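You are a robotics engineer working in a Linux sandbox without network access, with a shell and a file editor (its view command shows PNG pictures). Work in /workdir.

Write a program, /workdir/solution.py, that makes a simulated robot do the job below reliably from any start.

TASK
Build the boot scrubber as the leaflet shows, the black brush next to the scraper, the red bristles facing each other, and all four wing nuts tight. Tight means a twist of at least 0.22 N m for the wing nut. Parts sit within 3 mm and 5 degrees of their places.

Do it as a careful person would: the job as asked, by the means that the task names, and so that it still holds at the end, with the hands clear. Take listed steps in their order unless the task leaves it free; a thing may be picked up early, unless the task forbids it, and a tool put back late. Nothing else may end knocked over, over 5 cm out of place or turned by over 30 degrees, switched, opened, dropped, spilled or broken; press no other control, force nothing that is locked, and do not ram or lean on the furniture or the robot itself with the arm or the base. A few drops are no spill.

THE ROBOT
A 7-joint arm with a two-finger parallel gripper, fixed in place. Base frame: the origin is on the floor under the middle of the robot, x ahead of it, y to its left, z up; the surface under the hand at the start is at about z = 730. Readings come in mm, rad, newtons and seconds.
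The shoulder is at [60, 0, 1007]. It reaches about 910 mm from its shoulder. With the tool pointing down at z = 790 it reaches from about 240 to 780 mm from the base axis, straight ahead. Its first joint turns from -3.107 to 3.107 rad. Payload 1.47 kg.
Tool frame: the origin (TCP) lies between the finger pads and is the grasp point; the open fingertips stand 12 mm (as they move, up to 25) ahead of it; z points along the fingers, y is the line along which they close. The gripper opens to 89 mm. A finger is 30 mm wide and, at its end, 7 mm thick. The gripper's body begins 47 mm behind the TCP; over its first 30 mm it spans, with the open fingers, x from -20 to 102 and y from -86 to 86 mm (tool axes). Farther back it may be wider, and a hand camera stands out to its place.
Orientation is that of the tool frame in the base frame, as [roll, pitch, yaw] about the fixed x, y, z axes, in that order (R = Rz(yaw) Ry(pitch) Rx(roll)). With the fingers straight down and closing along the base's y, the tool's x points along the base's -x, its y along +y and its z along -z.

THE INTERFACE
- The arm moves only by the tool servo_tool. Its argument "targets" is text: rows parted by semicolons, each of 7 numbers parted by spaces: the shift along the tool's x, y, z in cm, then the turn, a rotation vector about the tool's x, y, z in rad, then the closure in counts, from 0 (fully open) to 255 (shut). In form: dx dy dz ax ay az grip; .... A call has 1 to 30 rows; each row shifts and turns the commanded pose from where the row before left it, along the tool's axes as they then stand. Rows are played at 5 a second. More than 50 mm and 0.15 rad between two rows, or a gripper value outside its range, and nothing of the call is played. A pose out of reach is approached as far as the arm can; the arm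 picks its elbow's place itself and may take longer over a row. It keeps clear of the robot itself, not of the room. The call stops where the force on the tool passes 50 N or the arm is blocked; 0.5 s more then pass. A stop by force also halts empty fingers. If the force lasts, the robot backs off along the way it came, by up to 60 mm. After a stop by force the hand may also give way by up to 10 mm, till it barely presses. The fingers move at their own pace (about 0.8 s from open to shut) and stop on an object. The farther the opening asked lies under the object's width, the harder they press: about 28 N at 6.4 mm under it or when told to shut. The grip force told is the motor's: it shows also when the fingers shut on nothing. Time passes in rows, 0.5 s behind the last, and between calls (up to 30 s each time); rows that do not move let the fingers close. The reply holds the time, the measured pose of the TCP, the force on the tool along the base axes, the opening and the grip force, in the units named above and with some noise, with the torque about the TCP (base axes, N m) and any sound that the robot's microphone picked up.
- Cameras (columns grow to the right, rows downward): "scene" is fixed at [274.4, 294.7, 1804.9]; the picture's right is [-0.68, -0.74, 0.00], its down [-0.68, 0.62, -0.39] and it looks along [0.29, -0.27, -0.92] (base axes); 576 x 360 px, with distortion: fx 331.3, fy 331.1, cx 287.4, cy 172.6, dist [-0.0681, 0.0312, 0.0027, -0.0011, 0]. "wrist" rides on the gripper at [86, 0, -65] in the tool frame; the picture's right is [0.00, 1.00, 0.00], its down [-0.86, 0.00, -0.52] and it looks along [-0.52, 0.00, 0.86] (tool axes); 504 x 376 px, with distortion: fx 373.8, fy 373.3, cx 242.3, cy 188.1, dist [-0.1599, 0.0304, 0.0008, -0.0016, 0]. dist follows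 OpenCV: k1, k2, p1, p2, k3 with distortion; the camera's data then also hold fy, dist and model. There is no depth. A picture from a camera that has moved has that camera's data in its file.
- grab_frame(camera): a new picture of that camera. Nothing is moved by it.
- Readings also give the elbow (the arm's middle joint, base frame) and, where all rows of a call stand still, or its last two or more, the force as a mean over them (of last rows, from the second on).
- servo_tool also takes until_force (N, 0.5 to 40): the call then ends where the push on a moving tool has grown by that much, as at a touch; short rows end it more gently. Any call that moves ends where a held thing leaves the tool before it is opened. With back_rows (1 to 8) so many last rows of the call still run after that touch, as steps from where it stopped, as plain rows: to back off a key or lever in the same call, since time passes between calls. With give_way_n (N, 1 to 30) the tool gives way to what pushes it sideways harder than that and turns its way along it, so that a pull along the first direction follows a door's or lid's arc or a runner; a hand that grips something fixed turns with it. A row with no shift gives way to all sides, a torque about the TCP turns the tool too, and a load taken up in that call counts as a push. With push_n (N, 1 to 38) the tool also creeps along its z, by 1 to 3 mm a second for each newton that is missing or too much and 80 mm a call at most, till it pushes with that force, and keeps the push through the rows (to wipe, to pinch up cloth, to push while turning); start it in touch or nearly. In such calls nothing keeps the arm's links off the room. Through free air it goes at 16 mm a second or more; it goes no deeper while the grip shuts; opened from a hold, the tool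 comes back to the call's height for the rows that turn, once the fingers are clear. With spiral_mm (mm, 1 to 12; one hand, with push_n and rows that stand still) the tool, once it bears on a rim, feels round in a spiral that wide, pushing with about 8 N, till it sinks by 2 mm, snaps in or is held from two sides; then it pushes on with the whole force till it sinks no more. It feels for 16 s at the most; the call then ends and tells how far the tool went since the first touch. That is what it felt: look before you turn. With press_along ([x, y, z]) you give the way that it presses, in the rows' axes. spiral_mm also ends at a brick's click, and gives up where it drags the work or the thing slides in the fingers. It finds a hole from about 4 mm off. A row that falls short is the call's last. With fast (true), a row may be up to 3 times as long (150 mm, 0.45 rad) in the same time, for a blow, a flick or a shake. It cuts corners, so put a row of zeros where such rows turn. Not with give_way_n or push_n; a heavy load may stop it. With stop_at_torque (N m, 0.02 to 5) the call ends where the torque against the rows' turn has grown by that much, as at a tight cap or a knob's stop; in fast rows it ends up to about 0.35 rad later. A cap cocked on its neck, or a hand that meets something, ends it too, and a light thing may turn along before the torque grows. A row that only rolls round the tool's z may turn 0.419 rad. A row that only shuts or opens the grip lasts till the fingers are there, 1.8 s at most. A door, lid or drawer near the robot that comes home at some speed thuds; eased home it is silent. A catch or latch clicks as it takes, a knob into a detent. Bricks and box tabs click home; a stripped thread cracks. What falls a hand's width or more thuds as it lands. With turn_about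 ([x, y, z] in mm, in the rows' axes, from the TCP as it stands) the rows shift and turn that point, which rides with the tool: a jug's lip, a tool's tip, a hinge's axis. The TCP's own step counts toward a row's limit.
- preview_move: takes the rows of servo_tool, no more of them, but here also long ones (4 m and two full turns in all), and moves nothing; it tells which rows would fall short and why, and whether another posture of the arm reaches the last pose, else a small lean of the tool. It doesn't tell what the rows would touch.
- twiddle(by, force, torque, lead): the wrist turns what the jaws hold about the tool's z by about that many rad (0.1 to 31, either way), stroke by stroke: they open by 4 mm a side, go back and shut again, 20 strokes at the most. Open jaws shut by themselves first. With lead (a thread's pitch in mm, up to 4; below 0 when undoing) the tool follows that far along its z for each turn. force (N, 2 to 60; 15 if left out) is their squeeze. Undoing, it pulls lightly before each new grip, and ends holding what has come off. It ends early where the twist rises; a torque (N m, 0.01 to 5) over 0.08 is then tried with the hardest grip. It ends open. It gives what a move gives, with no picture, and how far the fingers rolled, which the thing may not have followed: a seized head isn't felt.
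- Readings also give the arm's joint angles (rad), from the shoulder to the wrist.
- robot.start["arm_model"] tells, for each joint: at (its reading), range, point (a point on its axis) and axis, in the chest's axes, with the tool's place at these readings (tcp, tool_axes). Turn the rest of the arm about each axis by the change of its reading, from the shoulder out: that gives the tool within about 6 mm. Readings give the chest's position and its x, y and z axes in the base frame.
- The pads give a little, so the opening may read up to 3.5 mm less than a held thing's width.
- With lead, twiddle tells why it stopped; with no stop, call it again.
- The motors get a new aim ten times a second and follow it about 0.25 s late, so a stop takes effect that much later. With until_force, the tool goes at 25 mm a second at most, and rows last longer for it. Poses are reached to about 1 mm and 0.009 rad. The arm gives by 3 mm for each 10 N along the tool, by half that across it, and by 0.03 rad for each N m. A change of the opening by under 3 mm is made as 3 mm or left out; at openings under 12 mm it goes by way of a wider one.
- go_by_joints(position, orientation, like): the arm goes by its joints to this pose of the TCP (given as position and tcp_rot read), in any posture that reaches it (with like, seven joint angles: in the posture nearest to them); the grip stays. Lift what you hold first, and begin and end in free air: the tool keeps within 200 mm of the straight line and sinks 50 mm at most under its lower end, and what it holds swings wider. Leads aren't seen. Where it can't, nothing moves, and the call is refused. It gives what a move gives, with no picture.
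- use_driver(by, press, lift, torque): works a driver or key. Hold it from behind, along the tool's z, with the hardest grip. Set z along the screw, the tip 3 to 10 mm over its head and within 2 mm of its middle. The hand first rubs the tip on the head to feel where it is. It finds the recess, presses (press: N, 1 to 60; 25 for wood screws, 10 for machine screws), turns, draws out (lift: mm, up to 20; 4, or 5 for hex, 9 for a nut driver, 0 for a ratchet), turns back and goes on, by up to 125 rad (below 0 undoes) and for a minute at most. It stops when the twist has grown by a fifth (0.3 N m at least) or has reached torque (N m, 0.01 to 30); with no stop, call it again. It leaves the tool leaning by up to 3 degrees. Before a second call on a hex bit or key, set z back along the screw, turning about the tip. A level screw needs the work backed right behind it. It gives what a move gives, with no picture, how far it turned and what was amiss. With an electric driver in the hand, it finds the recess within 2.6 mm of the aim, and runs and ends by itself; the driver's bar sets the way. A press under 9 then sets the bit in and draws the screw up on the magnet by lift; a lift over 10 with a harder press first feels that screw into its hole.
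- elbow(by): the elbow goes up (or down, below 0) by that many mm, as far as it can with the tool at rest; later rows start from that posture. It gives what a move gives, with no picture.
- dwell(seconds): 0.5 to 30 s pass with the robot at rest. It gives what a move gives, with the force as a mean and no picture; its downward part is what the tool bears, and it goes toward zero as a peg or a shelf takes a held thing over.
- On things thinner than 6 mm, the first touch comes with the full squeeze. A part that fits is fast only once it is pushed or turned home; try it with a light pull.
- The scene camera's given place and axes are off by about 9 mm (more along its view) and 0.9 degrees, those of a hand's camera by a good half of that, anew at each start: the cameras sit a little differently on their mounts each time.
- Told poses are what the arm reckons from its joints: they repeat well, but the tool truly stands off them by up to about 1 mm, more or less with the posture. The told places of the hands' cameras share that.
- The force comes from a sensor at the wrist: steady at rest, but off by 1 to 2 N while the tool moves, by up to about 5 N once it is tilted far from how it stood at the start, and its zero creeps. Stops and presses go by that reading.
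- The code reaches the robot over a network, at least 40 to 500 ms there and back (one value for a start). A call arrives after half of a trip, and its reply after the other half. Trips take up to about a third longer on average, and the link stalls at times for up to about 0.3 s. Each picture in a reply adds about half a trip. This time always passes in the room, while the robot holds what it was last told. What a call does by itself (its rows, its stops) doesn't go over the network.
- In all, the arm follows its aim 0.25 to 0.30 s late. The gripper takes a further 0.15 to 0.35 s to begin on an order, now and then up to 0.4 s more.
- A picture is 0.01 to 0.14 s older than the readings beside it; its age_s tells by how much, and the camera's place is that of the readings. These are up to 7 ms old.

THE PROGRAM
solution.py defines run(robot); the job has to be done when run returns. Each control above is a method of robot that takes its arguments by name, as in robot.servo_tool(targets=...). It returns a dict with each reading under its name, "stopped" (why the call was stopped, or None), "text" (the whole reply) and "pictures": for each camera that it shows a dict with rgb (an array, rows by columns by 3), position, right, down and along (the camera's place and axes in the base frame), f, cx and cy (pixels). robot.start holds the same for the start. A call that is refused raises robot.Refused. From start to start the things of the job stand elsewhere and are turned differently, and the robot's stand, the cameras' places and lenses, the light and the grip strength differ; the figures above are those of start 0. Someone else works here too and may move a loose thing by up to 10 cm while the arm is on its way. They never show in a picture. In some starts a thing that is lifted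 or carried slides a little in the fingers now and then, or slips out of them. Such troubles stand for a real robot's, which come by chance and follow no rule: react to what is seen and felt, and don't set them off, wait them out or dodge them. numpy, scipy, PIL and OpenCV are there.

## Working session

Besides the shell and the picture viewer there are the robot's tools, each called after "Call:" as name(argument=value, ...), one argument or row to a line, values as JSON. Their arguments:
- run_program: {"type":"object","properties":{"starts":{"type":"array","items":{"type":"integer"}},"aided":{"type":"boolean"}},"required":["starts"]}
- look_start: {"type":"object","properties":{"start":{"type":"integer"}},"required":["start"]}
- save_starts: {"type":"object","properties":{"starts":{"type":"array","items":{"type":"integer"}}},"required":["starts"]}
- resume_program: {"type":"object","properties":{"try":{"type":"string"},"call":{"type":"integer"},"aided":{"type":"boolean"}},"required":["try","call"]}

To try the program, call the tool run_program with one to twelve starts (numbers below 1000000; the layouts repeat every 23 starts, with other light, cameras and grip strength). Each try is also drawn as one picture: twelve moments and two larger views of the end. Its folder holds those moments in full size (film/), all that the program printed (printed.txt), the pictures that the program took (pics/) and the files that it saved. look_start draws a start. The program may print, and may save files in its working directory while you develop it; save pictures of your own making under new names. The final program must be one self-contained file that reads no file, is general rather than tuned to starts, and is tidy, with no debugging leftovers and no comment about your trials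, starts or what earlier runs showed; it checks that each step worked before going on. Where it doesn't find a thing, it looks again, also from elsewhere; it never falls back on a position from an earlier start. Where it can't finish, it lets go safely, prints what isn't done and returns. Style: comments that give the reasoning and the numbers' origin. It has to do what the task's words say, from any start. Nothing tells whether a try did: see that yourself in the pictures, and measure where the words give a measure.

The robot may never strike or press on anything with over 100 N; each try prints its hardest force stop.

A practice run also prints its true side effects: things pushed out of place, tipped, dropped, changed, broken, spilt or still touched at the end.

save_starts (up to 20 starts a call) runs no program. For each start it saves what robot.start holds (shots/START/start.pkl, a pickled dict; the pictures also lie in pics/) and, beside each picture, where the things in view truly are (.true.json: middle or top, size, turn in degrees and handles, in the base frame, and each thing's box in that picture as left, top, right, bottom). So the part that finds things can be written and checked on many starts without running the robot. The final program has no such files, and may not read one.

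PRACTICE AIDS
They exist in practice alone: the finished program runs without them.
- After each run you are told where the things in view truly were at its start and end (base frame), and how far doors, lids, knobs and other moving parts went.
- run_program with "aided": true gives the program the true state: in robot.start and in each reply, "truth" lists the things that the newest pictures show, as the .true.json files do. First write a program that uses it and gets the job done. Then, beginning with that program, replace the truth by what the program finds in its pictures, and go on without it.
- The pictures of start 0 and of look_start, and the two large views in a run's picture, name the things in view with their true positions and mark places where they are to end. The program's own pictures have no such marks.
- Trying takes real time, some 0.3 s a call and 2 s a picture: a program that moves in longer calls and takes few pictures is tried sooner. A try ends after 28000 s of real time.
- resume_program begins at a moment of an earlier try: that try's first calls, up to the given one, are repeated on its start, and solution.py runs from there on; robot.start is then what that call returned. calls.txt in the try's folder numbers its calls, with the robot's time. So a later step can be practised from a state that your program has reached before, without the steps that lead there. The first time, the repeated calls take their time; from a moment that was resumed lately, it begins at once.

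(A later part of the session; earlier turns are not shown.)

```bash
cd /workdir; cat dev/p3_parts.py
```

```text
# ----------------------------------------------------------------------------------------
# The kit. Sizes were measured in close pictures of the hand camera.
# ----------------------------------------------------------------------------------------
# An outline to look for: the union of `solids`, save where `masks` lie before or behind it.
# Bristles are ragged by `roughness` mm.
Feature = namedtuple("Feature", "material solids masks roughness", defaults=([], 0.0))

# The base's frame has its origin in the middle of the plate's top, x away from the scraper.
BOARD_TOP, TABLE_TOP, STUD_TOP, RIM_TOP, POST_TOP = -7.0, -18.0, 87.0, 8.0, 30.0
BOARD_X, BOARD_Y = (-178.0, 138.0), (-390.0, 390.0)
POCKETS_X, SLOT_X = (-50.0, 12.0, 74.0), -98.0
STUDS_X, STUDS_Y = (80.0, -56.0), (92.0, -92.0)
STUDS = [(x, y) for x in STUDS_X for y in STUDS_Y]
BRUSH_SEAT, STRIP_SEAT, NUT_SEAT = 36.0, 70.0, 73.0    # tube 36, side brush 34, strip 3
SUPPORT_TOP = BOARD_TOP + 9

PLATE = Solid([p for x in (-102.6, 102.6) for y in (-105.6, 105.6) for z in (-5, 0) for p in ring(12.5, z, x, y, 16)], 4)
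PLATE_OUTLINE = Feature("green", [PLATE])
STANDING_FIXTURES = (
    [cylinder(4, (0, STUD_TOP), x, y, 6, 6) for x, y in STUDS]
    + [box((-105, -91), (58 * s, 76 * s), (0, POST_TOP), 6) for s in (-1, 1)]
    # What holds the parts ready on the board: bars for the strips, blocks for the scraper, pegs for the tubes.
    + [box((x - 4, x + 4), (151 * s, 193 * s), (BOARD_TOP, SUPPORT_TOP), 6) for x in (-20, 69) for s in (-1, 1)]
    + [box((-111, -90), (y - 7, y + 7), (BOARD_TOP, BOARD_TOP + 13), 6) for y in (-345, -255)]
    + [cylinder(3, (BOARD_TOP, BOARD_TOP + 10), -140, y, 6, 6) for y in (186, 242, 298, 354)])
FLAT_FIXTURES = [
    box((-600, 600), (-900, 900), (-200, TABLE_TOP), 1000),
    box(BOARD_X, BOARD_Y, (-30, BOARD_TOP), 8),
    box((-115, 115), (-118, 118), (-30, 0), 8)]
# The leaflet leans back behind the board's left half.
LEAFLET = Solid([(x, y, z) for y in (90, 490) for x, z in ((140, TABLE_TOP), (400, TABLE_TOP), (400, 280), (330, 280))], 20)


def ground_under(x, y):
    """The height of the plate, board or table at a place in the base's frame."""
    if abs(x) < 115 and abs(y) < 118:
        return 0.0
    return BOARD_TOP if BOARD_X[0] < x < BOARD_X[1] and BOARD_Y[0] < y < BOARD_Y[1] else TABLE_TOP


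def rounded_block(length, width, height, radius):
    ways = unit(np.array([w for w in itertools.product((-1, 0, 1), repeat=3) if any(w)], float))
    core = itertools.product((radius - length / 2, length / 2 - radius), (radius - width / 2, width / 2 - radius),
                             (radius, height - radius))
    return Solid([corner + radius * way for corner in core for way in ways])


def tapered(lower, upper):
    return Solid([(sx * x, sy * y, z) for x, y, z in (lower, upper) for sx in (-1, 1) for sy in (-1, 1)])


def holes(material, z):
    return Feature(material, [cylinder(4.75, (z - 0.02, z), x, spacing=9) for x in (-68, 68)])


class Kind:
    """A sort of part. Its frame has the origin in the middle of its foot, x along it and z up as built in."""

    def __init__(self, name, count, solids, features, patch, rests, twins, wooden=None):
        self.name, self.count, self.solids, self.features = name, count, solids, features
        # Wood shows no edge on the board, so it is only looked for in the hand, over the green plate.
        self.features_in_hand = features + ([wooden] if wooden else [])
        self.patch = patch    # length, width and height of the patch of colour that gives it away from above
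        self.rests = rests    # how it may lie, seen from the foot of that patch
        self.twins = twins    # the turns that leave it looking the same
        self.corners = np.vstack([s.corners for s in solids])
        self.middle = (self.corners.min(0) + self.corners.max(0)) / 2
        self.radius = np.linalg.norm(self.corners - self.middle, axis=1).max()
        self.small = self.radius < 30
        if self.small:
            grid = np.stack(np.meshgrid(*[np.arange(-21, 37, 1.2)] * 3), -1).reshape(-1, 3)
            self.filling = grid[np.min([s.gap(grid) for s in solids], 0) < 0] - self.middle


AS_IS, HALF_TURN = np.eye(4), turn(Z, 180)


def upside_down(axis, height):
    return shift(z=height) @ turn(axis, 180)


def sole_brush(black):
    block, tufts = rounded_block(120, 40, 15.5, 2), box((-53.5, 53.5), (-13.5, 13.5), (15.5, 29))
    strays = tapered((56, 17, 15.5), (61, 23, 39))
    solids, twins = [box((-60, 60), (-20, 20), (0, 38), 4)], [AS_IS, HALF_TURN]
    if black:
        features = [Feature("black", [block], [strays]), Feature("black", [tapered((54, 14, 15.5), (55, 15, 31))], [block], 2.0)]
        return Kind("black sole brush", 1, solids, features, (120, 42, 18), [AS_IS], twins)
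    return Kind("brown sole brush", 2, solids, [Feature("brown", [tufts], [], 1.5)], (109, 30, 24), [AS_IS], twins,
                Feature("wood", [block], [strays]))


def scraper():
    top = [(-70, 50), (-50, 50), (-40, 44), (40, 44), (50, 50), (70, 50)]
    edge = [plate([a, b, (b[0], b[1] - 0.05), (a[0], a[1] - 0.05)], 4) for a, b in zip(top, top[1:])]
    edge.sort(key=lambda s: abs(s.middle[0]))
    return Kind("scraper", 1, [box((-70, 70), (-2, 2), (0, 47), 4)], [Feature("steel", edge)],
                (140, 5, 47), [AS_IS], [AS_IS, HALF_TURN])


def spacer_tube():
    body = cylinder(10, (0, 36))
    return Kind("spacer tube", 4, [body], [Feature("black", [body])], (22, 16, 14),
                [AS_IS] + [turn(Z, yaw) @ turn(X, 90) for yaw in range(0, 180, 12)], [AS_IS, upside_down(Y, 36)])


def side_brush():
    block, tufts = box((-92, 92), (-15, 15), (0, 34)), box((-82, 82), (15, 39.5), (4, 30))
    features = [Feature("red", [tufts], [block], 1.5), holes("shade", 34)]
    return Kind("side brush", 2, [box((-92, 92), (-15, 15), (0, 34), 4), box((-82, 82), (15, 42), (3, 31), 4)], features,
                (162, 25, 24), [shift(y=-27), HALF_TURN @ shift(y=-27)], [AS_IS], Feature("wood", [block]))


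def clamp_strip():
    body = box((-90, 90), (-14, 14), (0, 3))
    return Kind("clamp strip", 2, [body], [Feature("steel", [body]), holes("not steel", 3)],
                (180, 28, 10), [shift(z=SUPPORT_TOP - BOARD_TOP), AS_IS], [AS_IS, HALF_TURN])


def wing_nut():
    wing = [(7, 1), (12.5, 4.3), (18.7, 11.7), (19.3, 17.5), (16, 20.7), (11.5, 19), (7, 10)]
    solids = [cylinder(8, (0, 9.6))] + [plate([(s * x, z) for x, z in wing], 2.8, 1.5) for s in (-1, 1)]
    # It comes to rest in many ways, so all are tried, about 22 degrees apart.
    rests = [turn(Z, yaw) @ turn(X, lean) @ turn(Z, roll) for lean in np.arange(0, 181, 22.5)
             for yaw in np.linspace(0, 360, max(1, round(16 * np.sin(np.radians(lean)))), endpoint=False)
             for roll in np.arange(0, 180, 22.5)]
    return Kind("wing nut", 4, solids, [Feature("brass", solids)], (16, 10, 9), rests, [AS_IS, HALF_TURN])


BROWN, BLACK = sole_brush(black=False), sole_brush(black=True)
SCRAPER, TUBE, SIDE, STRIP, NUT = scraper(), spacer_tube(), side_brush(), clamp_strip(), wing_nut()
KINDS = [SIDE, BROWN, BLACK, STRIP, SCRAPER, TUBE, NUT]


class Part:
    def __init__(self, kind, T):
        self.kind, self.T, self.built_in = kind, T, False

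    @property
    def middle(self):
        return carry(self.T, self.kind.middle)

    @property
    def bodies(self):
        return [(solid, self.T) for solid in self.kind.solids]


# ----------------------------------------------------------------------------------------
# The gripper's shape, in the tool frame
# ----------------------------------------------------------------------------------------
def fingertip(opening):
    """How far the fingertips stand ahead of the TCP: they swing on links 55 mm long."""
    return 23.6 - 55 + np.sqrt(55 ** 2 - (opening / 2 - 8.9) ** 2)


PADS = [box((-13.85, 13.85), (0, 2 * s), (-42, -0.6), 1.5) for s in (-1, 1)]
BLADES = [box((-15, 15), (2 * s, 8.05 * s), (-46, 0), 1.5) for s in (-1, 1)]
KNUCKLES = [box((-14, 14), (8 * s, 14 * s), (-46, -15), 3) for s in (-1, 1)]
LINKS = [Solid([(x, s * y, z) for x in (-20, 20) for y, z in ((0, -36), (24, -36), (0, -75), (42, -75))], 5) for s in (-1, 1)]
GRIPPER_BODY = [box((-20, 102), (-86, 86), (-77, -47), 10), box((-45, 105), (-55, 55), (-110, -77), 10)]


def finger_frames(tool, opening):
    return [tool @ shift(0, s * opening / 2, fingertip(opening)) for s in (-1, 1)]


def finger_bodies(tool, opening):
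    frames = finger_frames(tool, opening)
    return [(pair[side], frames[side]) for pair in (PADS, BLADES, KNUCKLES, LINKS) for side in (0, 1)]
```

```bash
cd /workdir; cat dev/p4_scene.py
```

```text
# ----------------------------------------------------------------------------------------
# Finding things
# ----------------------------------------------------------------------------------------
CELL = 2.0    # mm a cell, in the maps that are searched from above
FLAT, LOOSE = np.array([10, 10, 0.3, 0.2, 0.2, 10]), np.array([10, 10, 6, 12, 12, 15])
CONVINCING = 0.5    # a true fit's contrast is 0.65 to 0.95, a false one's under 0.4


def colour_balance(view):
    """Channel gains that give the board, the largest warm surface in view, its usual colour."""
    colours = view.raw[::4, ::4].reshape(-1, 3) + 1
    colours = colours[colours.mean(1) > 0.6 * np.median(colours)]
    warmth = colours[:, 0] / colours[:, 1]
    warm = colours[warmth > np.mean(np.percentile(warmth, (10, 80)))]
    return np.array([150, 122, 89]) / np.median(warm, 0)


def uncovered(view, bodies, margin=5):
    """A mask of the pixels that none of the bodies covers."""
    mask = np.ones(view.raw.shape[:2], np.uint8)
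    for solid, T in bodies:
        points = carry(T, np.vstack([solid.corners, solid.points[::4]]))
        points = points[(points - view.eye) @ view.camera[:3, 2] > 15]
        if len(points):
            cv2.fillConvexPoly(mask, cv2.convexHull(view.project(points).clip(-3000, 3000).astype(np.int32)), 0)
    return cv2.erode(mask, np.ones((2 * margin + 1,) * 2)).astype(np.float32)


def evidence(view, material, mask, points):
    """The material's score at points in space, and whether they can be seen at all."""
    pixels = view.project(points)
    ahead = (points - view.eye) @ view.camera[:3, 2] > 20
    return view.sample(view.score[material], pixels), view.sample(mask, pixels) * view.within(pixels) * ahead


def patches(view, material, mask, size, frame, bounds, cell=CELL, least=0.3):
    """Strength and pose (best first) of the rectangles of a material that show in the plane z = 0 of `frame`."""
    xs, ys = (np.arange(low, high, cell) for low, high in bounds)
    if min(len(xs), len(ys)) < 10:
        return []
    grid = np.stack(np.meshgrid(xs, ys, [0.0]), -1)[:, :, 0]
    score, seen = (np.float32(a) for a in evidence(view, material, mask, carry(frame, grid)))
    if (score * seen).sum() * cell ** 2 < 0.3 * size[0] * size[1]:
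        return []
    if material == "brass":
        score = cv2.morphologyEx(score, cv2.MORPH_CLOSE, np.ones((5, 5)))    # fills a nut's bore
    half = int((np.hypot(*size) / 2 + 8) / cell) + 1
    u, v = np.meshgrid(*[np.arange(-half, half + 1) * cell] * 2)
    best, best_yaw = np.full(score.shape, -1.0), np.zeros(score.shape)
    for yaw in np.arange(0, 180, 30 if size[0] < 50 else 5 if size[1] > 10 else 3):
        c, s = np.cos(np.radians(yaw)), np.sin(np.radians(yaw))
        out = np.maximum(abs(u * c + v * s) - size[0] / 2, abs(v * c - u * s) - size[1] / 2)
        inside, around = np.float32(out <= 0), np.float32((out > 4) & (out < 8 + cell))
        response = (cv2.filter2D((2 * score - 1) * seen, -1, inside / inside.sum(), borderType=cv2.BORDER_CONSTANT)
                    - cv2.filter2D(score * seen, -1, around / around.sum(), borderType=cv2.BORDER_CONSTANT))
        best_yaw[response > best] = yaw
        best = np.maximum(best, response)
    found = []
    while best.max() > least and len(found) < 8:
        peak = np.unravel_index(best.argmax(), best.shape)
        place = pose(grid[peak]) @ turn(Z, best_yaw[peak])
        found.append((best[peak], frame @ place))
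        local = abs(carry(inverse(place), grid))
        best[(local[..., 0] < 0.8 * size[0]) & (local[..., 1] < max(size[1], 14))] = -1
    return found


class Scene:
    """What is known of the base and the parts."""

    def __init__(self, base):
        self.base, self.parts = base, []

    def ground(self, point):
        return self.base[2, 3] + ground_under(*carry(inverse(self.base), point)[:2])

    def loose(self, kind):
        return [part for part in self.parts if part.kind is kind and not part.built_in]

    def missing(self, kind):
        return kind.count - sum(part.kind is kind for part in self.parts)

    def standing(self, but=None):
        return ([(solid, self.base) for solid in STANDING_FIXTURES]
                + [body for part in self.parts if part is not but for body in part.bodies])

    def blockers(self, kind, T, views, but=None):
        """For each view, what may hide a part of this kind near pose T."""
        return [in_the_way(view, carry(T, kind.middle), kind.radius + 15,
                           self.standing(but) + finger_bodies(view.tool, view.opening)) for view in views]

    def mask(self, view, but=None):
        others = [body for part in self.parts if part is not but for body in part.bodies]
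        return uncovered(view, others + finger_bodies(view.tool, view.opening))

    def silhouette_guesses(self, kind, spot, views, but):
        """The poses of a small part whose shadows best cover its colour near `spot`, in all views."""
        cell, side, slack = 1.5, 30, 9
        steps = (np.arange(side + 2 * slack) - slack - side // 2 + 0.5) * cell
        turned = np.array([rest[:3, :3] for rest in kind.rests])
        total, sights = 0, []
        for view in views:
            sight = unit(spot - view.eye)
            across = unit(np.cross(sight, X))
            axes = np.array([across, np.cross(sight, across)])
            plane = spot + steps[:, None, None] * axes[0] + steps[None, :, None] * axes[1]
            score, seen = evidence(view, kind.features[0].material, self.mask(view, but), plane)
            windows = np.lib.stride_tricks.sliding_window_view(np.float32((2 * score - 1) * seen), (side, side))
            index = ((axes @ turned) @ kind.filling.T / cell + side // 2).astype(int).clip(0, side - 1)
            shadows = np.zeros((len(turned), side * side), np.float32)
            np.put_along_axis(shadows, index[:, 0] * side + index[:, 1], 1, 1)
            gain = shadows @ windows.reshape(-1, side * side).T
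            total = total + gain.max(1)
            if seen.mean() > 0.4:
                sights.append((axes, (np.array(np.divmod(gain.argmax(1), 2 * slack + 1)).T - slack) * cell))
        guesses = []
        for k in np.argsort(-total)[:8 if kind is NUT else 3]:
            # It lies on each line of sight, and (with a fifth of the weight) touches the ground.
            height = self.ground(spot) - ((kind.corners - kind.middle) @ turned[k][2]).min() - spot[2]
            offset = np.linalg.lstsq(np.vstack([axes for axes, _ in sights] + [0.2 * Z]),
                                     np.concatenate([found[k] for _, found in sights] + [[0.2 * height]]), rcond=None)[0]
            guesses.append(pose(spot + offset, turned[k]) @ pose(-kind.middle))
        return guesses

    def resting_poses(self, kind, T):
        """The ways in which a part seen near pose T can truly rest: level, or leaning on the board's edge."""
        axis = T[:3, 2]
        if kind is NUT and axis[2] < 0.96:
            return []
        level = unit(axis * (1, 1, 0)) if kind is TUBE and abs(axis[2]) < 0.7 else Z * np.sign(axis[2])
        T = inverse(self.base) @ pose(carry(T, kind.middle), rotation_of(swing(axis, level)) @ T[:3, :3]) @ pose(-kind.middle)
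        corners, middle = carry(T, kind.corners), carry(T, kind.middle)
        T = shift(z=-corners[:, 2].min()) @ T
        floors = {ground_under(*(middle + 6 * way)[:2]) for way in (X, -X, Y, -Y)}
        poses = [shift(z=floor) @ T for floor in floors | ({SUPPORT_TOP} if kind is STRIP else set())]
        for out, edge in ((X, BOARD_X[1]), (-X, -BOARD_X[0]), (Y, BOARD_Y[1]), (-Y, -BOARD_Y[0])):
            overhang = corners @ out - edge
            if not kind.small and overhang.min() < 0 < middle @ out - edge + 6:
                lean = np.degrees(np.arctan2(BOARD_TOP - TABLE_TOP, overhang.max()))
                hinge = pose(middle * (1, 1, 0) + BOARD_TOP * Z) @ turn(np.cross(Z, out), lean) @ pose(-middle * (1, 1, 0)) @ T
                poses.append(shift(z=TABLE_TOP - carry(hinge, kind.corners)[:, 2].min()) @ hinge)
        return [self.base @ T for T in poses]

    def best_fit(self, kind, guesses, views, but=None):
        """The pose that explains the views best, and its contrast. A true resting pose counts as the likelier."""
        blockers = self.blockers(kind, guesses[0], views, but)

        def rated(T, spread, reaches):
            T = fit(kind.features, T, views, blockers, spread, reaches=reaches)
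            value, length = contrast(kind.features, T, views, blockers)
            return value * min(1, length / (3.5 * kind.radius)), T

        def best(ratings):
            return sorted(ratings, key=lambda rating: -rating[0])

        if kind.small:
            rough = best(rated(T, LOOSE if kind is NUT else FLAT, (4, 2)) for T in guesses)
            free = best(rated(T, LOOSE, (2, 1, 0.6)) for _, T in rough[:3 if kind is NUT else 1])[0]
            resting = [rated(T, FLAT, (3, 1.5, 0.6)) for T in self.resting_poses(kind, free[1])]
        else:
            rough = best(rated(T, FLAT, (10, 5, 2)) for T in guesses)
            resting = [rated(T, FLAT, (6, 3, 1.5, 0.6)) for T in self.resting_poses(kind, rough[0][1])]
            free = rated(best(rough + resting)[0][1], LOOSE, (10, 6, 4, 2, 1))
        bonus = 0.04 if kind.small else 0.12
        value, T = best(resting)[0] if resting and best(resting)[0][0] + bonus > free[0] else free
        return T, value

    def confirm(self, part, views):
        """Measure a known part anew; False if it is no longer there."""
        kind = part.kind
        guesses = self.silhouette_guesses(kind, part.middle, views, part) if kind.small else []
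        T, value = self.best_fit(kind, guesses + [part.T], views, part)
        if value > CONVINCING:
            part.T = T
        return value > CONVINCING

    def showing(self, point, views, but=None):
        """The (at most three) nearest of the views that show a point."""
        clear = [view for view in views if view.within(view.project(point), 12) and not hidden(
            view, point[None], in_the_way(view, point, 0, self.standing(but) + finger_bodies(view.tool, view.opening)), 0.95)]
        return sorted(clear, key=lambda view: np.linalg.norm(view.eye - point))[:3]

    def forget_what_has_gone(self, views):
        for part in [part for part in self.parts if not part.built_in]:
            kind, seen_in = part.kind, self.showing(part.middle, views, part)
            value, length = contrast(kind.features, part.T, seen_in, self.blockers(kind, part.T, seen_in, part))
            if length > 3 * kind.radius and value < CONVINCING and not self.confirm(part, seen_in):
                self.parts.remove(part)

    def seeds(self, kind, view):
        """Where the view has patches of the kind's colour, with their strengths."""
        length, width, height = kind.patch
        frame = self.base @ shift(z=BOARD_TOP + height - (5 if kind.small else 0))
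        seen = carry(inverse(frame), view.at_height(view.size * np.array([(0, 0), (1, 0), (0, 1), (1, 1)]), frame[2, 3]))
        bounds = np.clip([seen.min(0)[:2], seen.max(0)[:2]], (-380, -620), (260, 620)).T
        found = patches(view, kind.features[0].material, self.mask(view), (length, width), frame, bounds)
        for _, seed in found:
            seed[:3, 3] = view.at_height(view.project(seed[:3, 3]), self.ground(seed[:3, 3]) + height)[0]
        return [(strength, seed, view) for strength, seed in found]

    def search(self, views):
        """Add the parts that the views show and that are not known yet."""
        for kind in filter(self.missing, KINDS):
            for _, seed, view in sorted((s for view in views for s in self.seeds(kind, view)), key=lambda s: -s[0])[:24]:
                spot = seed[:3, 3]
                if not self.missing(kind) or self.occupied(spot):
                    continue
                seen_in = self.showing(spot, views) or [view]
                guesses = (self.silhouette_guesses(kind, spot, seen_in, None) if kind.small else
                           [seed @ shift(z=-kind.patch[2]) @ rest for rest in kind.rests])
                T, value = self.best_fit(kind, guesses, seen_in)
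                if value > CONVINCING and not self.occupied(carry(T, kind.middle)):
                    self.parts.append(Part(kind, T))
                    self.parts[-1].value = value  #DEV

    def occupied(self, point):
        return any(solid.gap(carry(inverse(T), [point]))[0] < 5
                   for solid, T in [b for part in self.parts for b in part.bodies] + [(LEAFLET, self.base)])
```

```bash
cd /workdir; cat dev/lib0.py; cat dev/dv.py; cat dev/tsurvey.py; cat dev/truth.py; cat dev/fitfing.py; cat solution.py | tail -120
```

```text
import numpy as np, cv2, pickle
from scipy.spatial.transform import Rotation as Rot
np.set_printoptions(precision=2,suppress=True,linewidth=160)
DOWN=np.diag([1.,-1.,-1.])
def rod(ax,a):
    K=np.array([[0,-ax[2],ax[1]],[ax[2],0,-ax[0]],[-ax[1],ax[0],0]])
    return np.eye(3)+np.sin(a)*K+(1-np.cos(a))*K@K
def Rz(a): return rod([0,0,1],np.radians(a))
def Ry(a): return rod([0,1,0],np.radians(a))
def Rx(a): return rod([1,0,0],np.radians(a))
def rv(R): return Rot.from_matrix(R).as_rotvec()
def ori(yaw,tilt=0): return Rz(yaw)@Ry(-tilt)@DOWN   # tilt>0: camera side up
CAM=np.array([86,0,-65.]); LOOK=np.array([-.5157,0,.8568])
class Kin:
    def __init__(s,start):
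        m=start['arm_model']; c=np.array(start['chest position']); C=np.array(start['chest axes']).T
        s.q0=np.array(m['at']); s.rng=np.array(m['range'])
        s.pt=np.array(m['point'])@C.T+c; s.ax=np.array(m['axis'])@C.T; s.ax/=np.linalg.norm(s.ax,axis=1)[:,None]
        s.tcp=C@np.array(m['tcp'])+c; s.T=C@np.array(m['tool_axes']).T
    def fk(s,q):
        R=np.eye(3);t=np.zeros(3);P=[];A=[]
        for i in range(7):
            P.append(R@s.pt[i]+t);A.append(R@s.ax[i])
            Ri=rod(s.ax[i],q[i]-s.q0[i]); t=t+R@(s.pt[i]-Ri@s.pt[i]); R=R@Ri
        return R@s.tcp+t,R@s.T,np.array(P),np.array(A)
    def ik(s,p,R,q,n=30):
        q=np.array(q,float)
        for it in range(n):
            pp,RR,P,A=s.fk(q)
            e=np.r_[(p-pp)/300,rv(R@RR.T)]
            if np.linalg.norm(e)<1e-4 and it>2: break
            J=np.vstack([np.cross(A,pp-P).T/300,A.T])
            J=np.vstack([J,[0,0,.03,0,0,0,0]]); e=np.r_[e,-.03*q[2]]
            dq=np.linalg.solve(J.T@J+1e-4*np.eye(7),J.T@e)
            q+=dq*min(1,.4/np.abs(dq).max())
        return q,np.linalg.norm(e[:6])*300
class Arm:
    def __init__(s,robot,start=None):
        s.r=robot; s.grip=0; s.take(robot.start); s.n=0
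        s.kin=Kin(robot.start if 'arm_model' in robot.start else pickle.load(open('/workdir/shots/0/start.pkl','rb')))
    def take(s,rep):
        s.rep=rep
        if 'position' in rep:
            s.p=np.array(rep['position'],float); s.R=Rot.from_euler('xyz',rep['tcp_rot']).as_matrix(); s.q=np.array(rep['joint angles'])
            s.f=np.array(rep['wrist_force']); s.w=rep['grip_width']
        return rep
    def path(s,p,R,step,astep):
        p=np.array(p,float); z0,z1=s.R[:,2],R[:,2]; c=np.cross(z0,z1); n=np.linalg.norm(c)
        sw=c/n*np.arctan2(n,z0@z1) if n>1e-9 else np.zeros(3)
        Q=(Rot.from_rotvec(sw).as_matrix()@s.R).T@R; tw=np.arctan2(Q[1,0],Q[0,0])
        q=s.q
        for t in (.33,.66,1): q,_=s.kin.ik(s.p+(p-s.p)*t,Rot.from_rotvec(sw*t).as_matrix()@s.R,q)
        tw=(q[6]+tw+np.pi)%(2*np.pi)-np.pi-q[6]
        n=int(max(1,np.ceil(np.linalg.norm(p-s.p)/step),np.ceil(np.hypot(np.linalg.norm(sw),tw)/astep)))
        return [(s.p+(p-s.p)*t,Rot.from_rotvec(sw*t).as_matrix()@s.R@rod([0,0,1],tw*t)) for t in np.arange(n+1)/n]
    def rows(s,path):
        return [[*(a[1].T@(b[0]-a[0])/10),*rv(a[1].T@b[1]),s.grip] for a,b in zip(path,path[1:])]
    def txt(s,rows): return '; '.join(' '.join('%.4f'%v for v in r[:6])+' %d'%r[6] for r in rows)
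    def play(s,rows,**k):
        for i in range(0,len(rows),30):
            rep=s.take(s.r.servo_tool(targets=s.txt(rows[i:i+30]),**k))
            if rep['stopped']: print('STOP',rep['stopped']); break
        return rep
    def go(s,p,R=None,step=45,astep=.14,**k):
        R=s.R if R is None else R
        rep=s.play(s.rows(s.path(p,R,step,astep)),**k)
        if not rep['stopped'] and np.linalg.norm(s.p-p)>3: print('SHORT',p,s.p,s.q)
        return rep
    def look(s,target,dist,yaw,tilt=0,name=None):
        R=ori(yaw,tilt); p=np.array(target)-R@(CAM+dist*LOOK)
        s.go(p,R)
        if name: return s.snap(name)
    def setgrip(s,g):
        s.grip=g; return s.play([[0,0,0,0,0,0,g]])
    def snap(s,name,cam='wrist'):
        rep=s.r.grab_frame(camera=cam); rep['pose']=(s.p,s.R,s.w,s.q)
        pickle.dump(rep,open(name+'.pkl','wb'))
        return rep
    def say(s,*a): print(*a,'p',s.p,'f',s.f,'t',s.rep['wrist_torque'],'w',s.w,s.rep['gripper_force'],s.rep['stopped'],[l for l in s.rep['text'].split('\n') if l.split(':')[0] not in ('clock','position','tcp_rot','wrist_force','wrist_torque','grip_width','gripper_force','joint angles','elbow','chest position','chest axes',"joints allow a turn about the tool's z of")])
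def tip(w): return 25.3-55+np.sqrt(55**2-(w/2-8.5)**2)
def G(w): return int(np.clip(round((89-w)/.349),0,255))
def tr(rep,name,near=None):
    L=[t for t in rep['truth'] if name in t['name']] if isinstance(rep['truth'],list) else []
    if near is not None: L=sorted(L,key=lambda t:np.linalg.norm(np.array(t['centre'])-near))[:1]
    return [{k:v for k,v in t.items() if k not in('box','name','size')} for t in L]
import glob
for _f in sorted(glob.glob('/workdir/dev/p[1-9]_*.py')): exec(compile(open(_f).read(),_f,'exec'))
import pickle,glob,re
np.set_printoptions(precision=2,suppress=True,linewidth=200)
MT=pickle.load(open('/workdir/dev/mounts.pkl','rb'))
def ld(run,n):
    f=glob.glob(f'/workdir/runs/{run}*')[0] if '_' not in run else f'/workdir/runs/{run}'
    d=pickle.load(open(f'{f}/{n}.pkl','rb')); m,bal,B=MT[f[-7:]]; v=View(d['pictures']['wrist'],d['pose'][2],m,bal); v.d=d; v.B=B@shift(z=5); return v
def fingers(w):
    t=23.63-55+np.sqrt(55**2-(w/2-8.92)**2); h=w/2
    return [b for s in(-1,1) for b in (box((-13.8,13.8),(s*h,s*(h+2)),(t-.6,t-42)),box((-15,15),(s*(h+2),s*(h+8)),(t,t-46)),box((-13,13),(s*(h+8),s*(h+14)),(t-15,t-70)))]
def dimfit(items,shape,D,free,reaches=(8,5,3,2,2),prior=np.ones(6)*1e-2,spacing=1.5):
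    """items: [pose, views]; shape(D)-> list of (material,[corner arrays])"""
    for reach in reaches:
        C=[]
        for i,(T,V) in enumerate(items):
            for v in V:
                bl=[(f,v.tool) for f in fingers(v.opening)]
                for gi,(mat,cs) in enumerate(shape(D)):
                    sol=[Solid(c,spacing) for c in cs]; ids,P,N=outline(v,sol,T,bl)
                    if len(P)==0: continue
                    E,st=find_edges(v,mat,v.project(carry(T,P)),N,reach); k=st>(.12 if mat in('light','shade') else .35)
                    if k.sum()<3: continue
                    ids=ids[k]; n0=np.cumsum([0]+[len(q.corners) for q in sol])
                    C.append((i,v,gi,np.array([n0[a]+sol[a].ends[0][b] for a,b in ids]),np.array([n0[a]+sol[a].ends[1][b] for a,b in ids]),np.array([sol[a].ends[2][b] for a,b in ids]),N[k],E[k]))
        nf=len(free) if reach<=5 else 0; z0=np.r_[[D[k] for k in free[:nf]],np.zeros(6*len(items))]
        def res(z):
            S=[np.vstack(cs) for m,cs in shape(dict(D,**dict(zip(free,z[:nf]))))]; Ts=[nudged(it[0],z[nf+6*i:nf+6*i+6]*[1,1,1,.03,.03,.03]) for i,it in enumerate(items)]
            return np.concatenate([((v.project(carry(Ts[i],S[g][a]+f*(S[g][b]-S[g][a])))-E)*N).sum(1) for i,v,g,a,b,f,N,E in C]+[(z[:nf]-z0[:nf])*.3,z[nf:]*np.tile(prior,len(items))])
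        r=least_squares(res,z0,loss='cauchy',f_scale=reach/5,max_nfev=15); z=r.x; D.update(zip(free,z[:nf]))
        for i,it in enumerate(items): it[0]=nudged(it[0],z[nf+6*i:nf+6*i+6]*[1,1,1,.03,.03,.03])
    print({k:round(float(v),2) for k,v in D.items()},'med',np.median(abs(r.fun)))
    for T,V in items: print('  ',T[:3,3],'x',T[:3,0],'z',T[:3,2])
def crop(v,T,groups,size=300,r=None,gam=.7):
    pts=np.vstack([v.project(carry(T,s.corners)) for g in groups for s in g]); lo,hi=pts.min(0).clip(0,v.size),pts.max(0).clip(0,v.size); c=(lo+hi)/2; r=r or (hi-lo).max()/2+8; sc=size/2/r
    M=np.array([[sc,0,-sc*(c[0]-r)],[0,sc,-sc*(c[1]-r)]]); im=cv2.warpAffine(v.rgb,M,(size,size),flags=cv2.INTER_CUBIC); im=(255*(im.clip(0,255)/255.)**gam).astype(np.uint8)
    for g in groups:
        _,P,_=outline(v,g,T)
        if len(P):
            for u in v.project(carry(T,P))*sc+M[:,2]: cv2.circle(im,tuple(map(int,u*16)),14,(255,0,255),-1,cv2.LINE_AA,4)
    return im
def sheet(ims,nc=6):
    ims=list(ims)
    while len(ims)%nc: ims.append(ims[0]*0)
    cv2.imwrite('/workdir/pics/t.png',np.vstack([np.hstack(ims[i:i+nc]) for i in range(0,len(ims),nc)])[:,:,::-1])
def show(items,shape,D,size=300):
    G=[[Solid(c,1.5) for c in cs] for m,cs in shape(D)]
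    return [crop(v,T,G,size) for T,V in items for v in V]
def B3(xs,ys,zs): return np.array(list(itertools.product(xs,ys,zs)),float)
def CY(r,zs,x=0,y=0): return np.array([p for z in zs for p in ring(r,z,x,y)])
def ortho(v,T,xs,ys,z,s=10,grid=5,gam=.6,norm=True):
    """top view in frame T at height z; x to the right, y up"""
    gx=np.arange(xs[0],xs[1],1/s); gy=np.arange(ys[1],ys[0],-1/s); P=np.stack([*np.meshgrid(gx,gy),np.full((len(gy),len(gx)),float(z))],-1)
    u=np.float32(v.project(carry(T,P))); im=cv2.remap(v.rgb,u[...,0],u[...,1],cv2.INTER_CUBIC).clip(0,255)
    if norm: im=im*255/max(60,np.percentile(im,99))
    im=np.ascontiguousarray((255*(im.clip(0,255)/255)**gam).astype(np.uint8))
    for x in np.arange(np.ceil(xs[0]/grid)*grid,xs[1],grid):
        for y in np.arange(np.ceil(ys[0]/grid)*grid,ys[1],grid): cv2.circle(im,(int((x-xs[0])*s),int((ys[1]-y)*s)),1,(255,255,0),-1)
        if x%(2*grid)==0: cv2.putText(im,'%d'%x,(int((x-xs[0])*s)-8,10),0,.35,(255,0,0),1)
    for y in np.arange(np.ceil(ys[0]/grid/2)*grid*2,ys[1],grid*2): cv2.putText(im,'%d'%y,(0,int((ys[1]-y)*s)+3),0,.35,(255,0,0),1)
    return im
def draw(v,parts,sc=1,gam=.75,blk=True):
    im=cv2.resize((255*(v.rgb.clip(0,255)/255)**gam).astype(np.uint8),None,fx=sc,fy=sc,interpolation=cv2.INTER_CUBIC)
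    for p in parts:
        for f in (p.kind.features_in_hand if getattr(p,'held',0) else p.kind.features):
            P,_=outline(v,f,p.T,finger_bodies(v.tool,v.opening) if blk else ())
            if len(P):
                for u in (v.project(carry(p.T,P))+.5)*sc-.5: cv2.circle(im,tuple(map(int,u*16)),10,(255,0,255),-1,cv2.LINE_AA,4)
    return im
def desc(p):
    t=np.degrees(np.arccos(np.clip(p.T[2,2],-1,1)))
    return f"{p.kind.name} {p.middle.round(1)} yaw {heading(p.T):.0f} tilt {t:.0f} xz {np.degrees(np.arcsin(p.T[2,0])):.0f} v {getattr(p,'value',0):.2f}"
from dv import *
import truth,time,sys
ims=[]
for s in map(int,sys.argv[1:]):
    V=[ld(f'008_start{s}',n) for n in 'o0 o1 o2 o3 o4 o5 o6'.split()]
    #,colour_balance(V[0])/MT[f'008_start{s}'[-7:]][1])
    S=Scene(V[0].B); t=time.time()
    S.search(V)
    print(s,'time',time.time()-t,'missing',[(k.name,S.missing(k)) for k in KINDS if S.missing(k)])
    T=truth.things(s)
    for p in S.parts:
        q=min([t for t in T if t['name']==p.kind.name or t['name']=='mud '+p.kind.name],key=lambda t:np.linalg.norm(t['centre']-p.middle))
        if p.value<.75 or abs(p.middle-q['centre']).max()>2.9 or abs(np.degrees(np.arccos(p.T[2,2].clip(-1,1)))-q['tilt'])>4: print('  ',desc(p),'| err',(p.middle-q['centre']).round(1),q['yaw'],q['tilt'])
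    ims+=[draw(V[i],S.parts) for i in (1,2,3,6)]
sheet(ims,4)
import json,glob,numpy as np
def things(s):
    seen={}
    for f in glob.glob(f'/workdir/shots/{s}/pics/*.true.json'):
        d=json.load(open(f)); d=d if isinstance(d,list) else d.get('things',d)
        for t in d: seen[(t['name'],tuple(t['centre']))]=t
    return list(seen.values())
if __name__=='__main__':
  for s in range(23):
    T=things(s); b=[t for t in T if 'black' in t['name']][0]; x,y,_=b['centre']; az=np.degrees(np.arctan2(y,x-60))
    print(s,'black r %.0f yaw %s rel-radial %.0f'%(np.hypot(x-60,y),b['yaw'],(b['yaw']-az+90)%180-90),'| side',[(round(np.hypot(t['centre'][0]-60,t['centre'][1])),t['yaw']) for t in T if 'side' in t['name']],'| brown',[(round(np.hypot(t['centre'][0]-60,t['centre'][1])),t['yaw']) for t in T if 'brown' in t['name']],'| tubes lying',sum(t['tilt']>45 for t in T if 'tube' in t['name']),'| nut tilt',[t['tilt'] for t in T if 'nut' in t['name']])
exec(open('p1_geom.py').read()); exec(open('p2_view.py').read())
import pickle,glob
np.set_printoptions(precision=2,suppress=True,linewidth=200)
def ld(f):
    d=pickle.load(open(f,'rb')); v=View(d['pictures']['wrist'],d['pose'][2],STATED_MOUNT,np.ones(3)); v.d=d; return v
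def tipf(w,D): return D['t0']-D['L']+np.sqrt(D['L']**2-(w/2-D['h0'])**2)
def fing(w,D):
    t=tipf(w,D); h=w/2+D['dw']; out=[]
    for s in (-1,1):
        out+=[list(itertools.product((-D['px'],D['px']),(s*h,s*(h+2)),(t-D['pz'],t-40))),list(itertools.product((-D['fx'],D['fx']),(s*(h+2),s*(h+D['ft'])),(t,t-44))),list(itertools.product((-D['bx'],D['bx']),(s*(h+D['ft']),s*(h+D['bt'])),(t-D['bz'],t-44)))]
    return [np.array(o) for o in out]
def platepts(D):
    a,b,r=D['a'],D['b'],D['r']; an=np.radians(np.arange(0,91,22.5))
    return [np.array([(sx*(a-r+r*np.cos(t)),sy*(b-r+r*np.sin(t)),z) for sx in(-1,1) for sy in(-1,1) for t in an for z in (0,D['th'])])]
D=dict(t0=24,L=55,h0=8.9,dw=0,px=13.9,pz=1,fx=15,ft=7,bx=13,bt=13,bz=15,a=115.4,b=118.4,r=12.5,th=5)
free=['h0','dw','px','pz','t0','ft','a','b','r']
S=[];BAL={}
for d in sorted(glob.glob('../runs/008_*'))+['../runs/005_start0']:
    if '008' in d:
        V=[ld(f'{d}/{n}.pkl') for n in ('o0','c0','c1','c2','c3','o1','o2','o5','o6')]; y0=[t for t in V[5].d['truth'] if 'scraper' in t['name']][0]['centre'][1]+300
    else: V=[ld(f'{d}/{n}.pkl') for n in 'v01 v02 v03 v04 v05 v06 v07 v08 v09 v10 v11 g100 g200 g230'.split()]; y0=-9
    v=V[0]; m=(v.score['wood']>.9)&(v.score['brass']<.1); bal=np.array([150,122,89])/np.median(v.raw[m],0); print(bal)
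    for v in V: v.set_balance(bal)
    BAL[d[-7:]]=bal
    S.append(dict(V=V,x=np.r_[np.zeros(6),673,y0,741,0],y0=y0,name=d[-7:]))
def mnt(x): return nudged(STATED_MOUNT,x[:6]*[1,1,1,.01,.01,.01])
def base(x): return pose(x[6:9])@turn(Z,x[9])
def collect(s,reach):
    C=[]
    for v in s['V']:
        v.mount=mnt(s['x']); F=[Solid(p,1.5) for p in fing(v.opening,D)]
        for kind,sol,T,mat,bl in (('f',F,v.tool,'dark',()),('p',[Solid(p,4) for p in platepts(D)],base(s['x']),'green',[(f,v.tool) for f in F])):
            ids,P,N=outline(v,sol,T,bl)
            if kind=='f': k=(P[:,2]>tipf(v.opening,D)-33)&(ids[:,0]%3!=2); ids,P,N=ids[k],P[k],N[k]
            if len(P)==0: continue
            E,st=find_edges(v,mat,v.project(carry(T,P)),N,reach); k=st>.4
            if k.sum()<5: continue
            ids=ids[k]; n0=np.cumsum([0]+[len(q.corners) for q in sol])
            a=np.array([n0[i]+sol[i].ends[0][j] for i,j in ids]); b=np.array([n0[i]+sol[i].ends[1][j] for i,j in ids]); f=np.array([sol[i].ends[2][j] for i,j in ids])
            C.append((v,kind,a,b,f,N[k],E[k]))
    return C
def res(C,x,D,split=False):
    out=[]
    for v,kind,a,b,f,N,E in C:
        v.mount=mnt(x); Q=np.vstack(fing(v.opening,D) if kind=='f' else platepts(D)); P=Q[a]+f*(Q[b]-Q[a])
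        out.append(((v.project(carry(v.tool if kind=='f' else base(x),P))-E)*N).sum(1)*(1 if kind=='f' else .5))
    return out if split else np.concatenate(out)
for reach in (20,10,5):
    for s in S:
        C=collect(s,reach); s['x']=least_squares(lambda x:res(C,x,D),s['x'],loss='cauchy',f_scale=reach/5).x
from scipy.sparse import lil_matrix
for reach in (5,3,2,2,2):
    Cs=[collect(s,reach) for s in S]; nf=len(free)
    def allres(z):
        DD=dict(D,**dict(zip(free,z[:nf]))); return np.concatenate([res(C,z[nf+10*i:nf+10*i+10],DD) for i,C in enumerate(Cs)])
    n=[len(res(C,s['x'],D)) for C,s in zip(Cs,S)]; sp=lil_matrix((sum(n),nf+10*len(S))); sp[:,:nf]=1
    for i in range(len(S)): sp[sum(n[:i]):sum(n[:i+1]),nf+10*i:nf+10*i+10]=1
    z=np.r_[[D[k] for k in free],np.concatenate([s['x'] for s in S])]
    from scipy.optimize._numdiff import approx_derivative,group_columns
    g=group_columns(sp)
    for it in range(4):
        r=allres(z); J=approx_derivative(allres,z,'2-point',abs_step=1e-4,sparsity=(sp,g)).toarray(); w=1/(1+(r/.4)**2)
        z=z-np.linalg.solve(J.T@(J*w[:,None])+1e-2*np.eye(len(z)),J.T@(w*r))
    D.update(zip(free,z[:nf]))
    for i,s in enumerate(S): s['x']=z[nf+10*i:nf+10*i+10]
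    print({k:round(float(v),2) for k,v in D.items()})
for s,C in zip(S,Cs):
    print(s['name'],s['x']-np.r_[np.zeros(7),s['y0'],0,0],'med',np.array([np.median(abs(r)) for r in res(C,s['x'],D,1)]))
    for c in C:
        if c[1]=='p' and len(c[2])>90:
            r=least_squares(lambda d:res([c],s['x']+np.r_[np.zeros(6),d],D),np.zeros(4),loss='cauchy',f_scale=.3); print('   ',r.x,end='')
    print()
pickle.dump({s['name']:(mnt(s['x']),BAL[s['name']],base(s['x'])) for s in S},open('mounts.pkl','wb'))

for s in S:
    o=np.array([v.tool[:3,3]-v.d['pose'][0] for v in s['V']]); print(s['name'],o.mean(0),o.std(0),s['x'][6:9]-o.mean(0)-[0,s['y0'],0])
    return np.eye(3)+np.sin(a)*K+(1-np.cos(a))*K@K
def Rz(a): return rod([0,0,1],np.radians(a))
def Ry(a): return rod([0,1,0],np.radians(a))
def Rx(a): return rod([1,0,0],np.radians(a))
def rv(R): return Rot.from_matrix(R).as_rotvec()
def ori(yaw,tilt=0): return Rz(yaw)@Ry(-tilt)@DOWN   # tilt>0: camera side up
CAM=np.array([86,0,-65.]); LOOK=np.array([-.5157,0,.8568])
class Kin:
    def __init__(s,start):
        m=start['arm_model']; c=np.array(start['chest position']); C=np.array(start['chest axes']).T
        s.q0=np.array(m['at']); s.rng=np.array(m['range'])
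        s.pt=np.array(m['point'])@C.T+c; s.ax=np.array(m['axis'])@C.T; s.ax/=np.linalg.norm(s.ax,axis=1)[:,None]
        s.tcp=C@np.array(m['tcp'])+c; s.T=C@np.array(m['tool_axes']).T
    def fk(s,q):
        R=np.eye(3);t=np.zeros(3);P=[];A=[]
        for i in range(7):
            P.append(R@s.pt[i]+t);A.append(R@s.ax[i])
            Ri=rod(s.ax[i],q[i]-s.q0[i]); t=t+R@(s.pt[i]-Ri@s.pt[i]); R=R@Ri
        return R@s.tcp+t,R@s.T,np.array(P),np.array(A)
    def ik(s,p,R,q,n=30):
        q=np.array(q,float)
        for it in range(n):
            pp,RR,P,A=s.fk(q)
            e=np.r_[(p-pp)/300,rv(R@RR.T)]
            if np.linalg.norm(e)<1e-4 and it>2: break
            J=np.vstack([np.cross(A,pp-P).T/300,A.T])
            J=np.vstack([J,[0,0,.03,0,0,0,0]]); e=np.r_[e,-.03*q[2]]
            dq=np.linalg.solve(J.T@J+1e-4*np.eye(7),J.T@e)
            q+=dq*min(1,.4/np.abs(dq).max())
        return q,np.linalg.norm(e[:6])*300
class Arm:
    def __init__(s,robot,start=None):
        s.r=robot; s.grip=0; s.take(robot.start); s.n=0
        s.kin=Kin(robot.start if 'arm_model' in robot.start else pickle.load(open('/workdir/shots/0/start.pkl','rb')))
    def take(s,rep):
        s.rep=rep
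        if 'position' in rep:
            s.p=np.array(rep['position'],float); s.R=Rot.from_euler('xyz',rep['tcp_rot']).as_matrix(); s.q=np.array(rep['joint angles'])
            s.f=np.array(rep['wrist_force']); s.w=rep['grip_width']
        return rep
    def path(s,p,R,step,astep):
        p=np.array(p,float); z0,z1=s.R[:,2],R[:,2]; c=np.cross(z0,z1); n=np.linalg.norm(c)
        sw=c/n*np.arctan2(n,z0@z1) if n>1e-9 else np.zeros(3)
        Q=(Rot.from_rotvec(sw).as_matrix()@s.R).T@R; tw=np.arctan2(Q[1,0],Q[0,0])
        q=s.q
        for t in (.33,.66,1): q,_=s.kin.ik(s.p+(p-s.p)*t,Rot.from_rotvec(sw*t).as_matrix()@s.R,q)
        tw=(q[6]+tw+np.pi)%(2*np.pi)-np.pi-q[6]
        n=int(max(1,np.ceil(np.linalg.norm(p-s.p)/step),np.ceil(np.hypot(np.linalg.norm(sw),tw)/astep)))
        return [(s.p+(p-s.p)*t,Rot.from_rotvec(sw*t).as_matrix()@s.R@rod([0,0,1],tw*t)) for t in np.arange(n+1)/n]
    def rows(s,path):
        return [[*(a[1].T@(b[0]-a[0])/10),*rv(a[1].T@b[1]),s.grip] for a,b in zip(path,path[1:])]
    def txt(s,rows): return '; '.join(' '.join('%.4f'%v for v in r[:6])+' %d'%r[6] for r in rows)
    def play(s,rows,**k):
        for i in range(0,len(rows),30):
            rep=s.take(s.r.servo_tool(targets=s.txt(rows[i:i+30]),**k))
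            if rep['stopped']: print('STOP',rep['stopped']); break
        return rep
    def go(s,p,R=None,step=45,astep=.14,**k):
        R=s.R if R is None else R
        rep=s.play(s.rows(s.path(p,R,step,astep)),**k)
        if not rep['stopped'] and np.linalg.norm(s.p-p)>3: print('SHORT',p,s.p,s.q)
        return rep
    def look(s,target,dist,yaw,tilt=0,name=None):
        R=ori(yaw,tilt); p=np.array(target)-R@(CAM+dist*LOOK)
        s.go(p,R)
        if name: return s.snap(name)
    def setgrip(s,g):
        s.grip=g; return s.play([[0,0,0,0,0,0,g]])
    def snap(s,name,cam='wrist'):
        rep=s.r.grab_frame(camera=cam); rep['pose']=(s.p,s.R,s.w,s.q)
        pickle.dump(rep,open(name+'.pkl','wb'))
        return rep
    def say(s,*a): print(*a,'p',s.p,'f',s.f,'t',s.rep['wrist_torque'],'w',s.w,s.rep['gripper_force'],s.rep['stopped'],[l for l in s.rep['text'].split('\n') if l.split(':')[0] not in ('clock','position','tcp_rot','wrist_force','wrist_torque','grip_width','gripper_force','joint angles','elbow','chest position','chest axes',"joints allow a turn about the tool's z of")])
def tip(w): return 25.3-55+np.sqrt(55**2-(w/2-8.5)**2)
def G(w): return int(np.clip(round((89-w)/.349),0,255))
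def tr(rep,name,near=None):
    L=[t for t in rep['truth'] if name in t['name']] if isinstance(rep['truth'],list) else []
    if near is not None: L=sorted(L,key=lambda t:np.linalg.norm(np.array(t['centre'])-near))[:1]
    return [{k:v for k,v in t.items() if k not in('box','name','size')} for t in L]
def run(robot):
    a=Arm(robot); log=open('log.txt','w')
    def L(*x): print(*x,file=log,flush=True)
    def gj(p,R):
        q,_=a.kin.ik(np.array(p,float),R,[0,.3,0,1.5,0,1.2,0])
        a.take(robot.go_by_joints(position=list(map(float,p)),orientation=list(Rot.from_matrix(R).as_euler('xyz')),like=list(q)))
    def w(d,n=1,still=0,**k):
        d=a.R.T@np.array(d,float)/10; return a.play([[*d,0,0,0,a.grip]]*n+[[0,0,0,0,0,0,a.grip]]*still,**k)
    def S(*x):
        L(*x,'p',a.p,'f',a.f,'t',a.rep['wrist_torque'],'w',a.w,a.rep['gripper_force'],a.rep['clock'],a.rep['stopped'],[l for l in a.rep['text'].split('\n') if l.split(':')[0] not in ('clock','position','tcp_rot','wrist_force','wrist_torque','grip_width','gripper_force','joint angles','elbow','chest position','chest axes',"joints allow a turn about the tool's z of")])
    P=np.array([685,-10,830.]); R=ori(-90)
    gj(P,R); L('gj',a.p-P,rv(a.R@R.T)*1e3)
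    n=0
    for ax,sg in ((1,1),(1,-1),(0,1)):
            for i in range(6):
                d=np.zeros(3); d[ax]=sg*.35; w(d); rep=a.snap('q%02d'%n); n+=1; L(ax,sg,a.p-P,np.array(rep['pictures']['wrist']['position']),list(a.q))
    # brown brush
    w([0,0,20],2); a.grip=G(58); a.go([634,-309,850],R); a.go([634,-309,790],R); S('pre'); a.snap('b0')
    a.go([634,-309,747+tip(40)],R,step=10); S('down'); a.setgrip(255); S('grip'); a.snap('b1')
    a.go([634,-309,890],R); a.snap('b2'); S('up'); a.go([685.5,-10,890],R); a.snap('b3'); a.go([685.5,-10,790],R); a.snap('b4'); S('hover')
    for dx,dy in ((0,0),(1,0),(-1,0),(0,1),(0,-1),(2,0)):
        a.go([685.5+dx,-10+dy,789],R); S('at',dx,dy); w([0,0,-1],10,until_force=4); S('ins'); a.go([685.5+dx,-10+dy,790],R)
    a.go([687,-8.5,789],R); w([0,0,-1],10,until_force=3); S('rim'); a.play([[0,0,0,0,0,0,a.grip]]*2,push_n=8,spiral_mm=4); S('spiral'); a.snap('b5')
    a.setgrip(G(47)); S('open'); a.go(a.p+[0,0,110],R); a.snap('b6')
    # scraper
    a.grip=G(25); a.go([573,-309,890],R); a.go([573,-309,830],R); a.snap('s0'); a.go([573,-309,766+tip(4)],R,step=10); a.setgrip(255); S('grip'); a.snap('s1')
    a.go([573,-309,830],R,step=10); a.go([573,-309,900],R); a.snap('s2'); a.go([575.5,-10,900],R); a.snap('s3'); zt=778+25+tip(4)
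    a.go([575.5,-10,zt+4],R); a.snap('s4')
    for dx,dy in ((0,0),(1,0),(-1,0),(0,1),(0,-1)):
        a.go([575.5+dx,-10+dy,zt+3],R); S('at',dx,dy); w([0,0,-1],9,until_force=4); S('ins'); a.go([575.5+dx,-10+dy,zt+4],R)
    a.go([577,-8.5,zt+3],R); w([0,0,-1],10,until_force=3); S('rim'); a.play([[0,0,0,0,0,0,a.grip]]*2,push_n=8,spiral_mm=4); S('spiral'); a.snap('s5')
    a.setgrip(G(20)); S('open'); a.go(a.p+[0,0,90],R); a.snap('s6')
    # tube
    R=ori(0); a.grip=G(40); a.go([524,27,890],R); a.go([524,27,830],R); a.snap('t0'); a.go([524,27,757+tip(20)],R,step=10); a.setgrip(255); S('grip'); a.snap('t1')
    a.go([524,27,900],R); a.snap('t2'); a.go([617.5,82,900],R); a.snap('t3'); zt=835+16+tip(20); a.go([617.5,82,zt+3],R); a.snap('t4'); w([0,0,-1],9,until_force=4); S('ins'); w([0,0,-5],14,until_force=6); S('ins'); a.setgrip(G(30)); a.go([617.5,82,900],R); a.snap('t5')
    # side brush
    a.grip=0; a.go([698,245,900],R); a.go([698,245,830],R); a.snap('r0'); a.go([698,245,755+tip(57)],R,step=10); a.setgrip(255); S('grip'); a.snap('r1')
    a.go([698,245,900],R); a.snap('r2'); a.go([685.5,69,900],R); a.snap('r3'); a.go([685.5,69,835+14+tip(55)+3],R); a.snap('r4'); w([0,0,-1],9,until_force=4); S('ins'); w([0,0,-4],12,until_force=6); S('ins'); a.snap('r5'); a.setgrip(G(70)); a.go([685.5,69,900],R); a.snap('r6')
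    # strip
    a.grip=G(45); a.go([698,163,900],R); a.go([698,163,830],R); a.snap('p0'); a.go([698,163,747+tip(28)],R,step=10); a.setgrip(255); S('grip'); a.snap('p1')
    a.go([698,163,890],R); a.snap('p2'); a.go([685.5,82,890],R); a.snap('p3'); a.go([685.5,82,835+3+tip(28)+3],R); a.snap('p4'); w([0,0,-1],9,until_force=4); S('ins'); w([0,0,-2],6,until_force=6); S('ins'); a.setgrip(G(40)); a.go([685.5,82,900],R); a.snap('p5')
```

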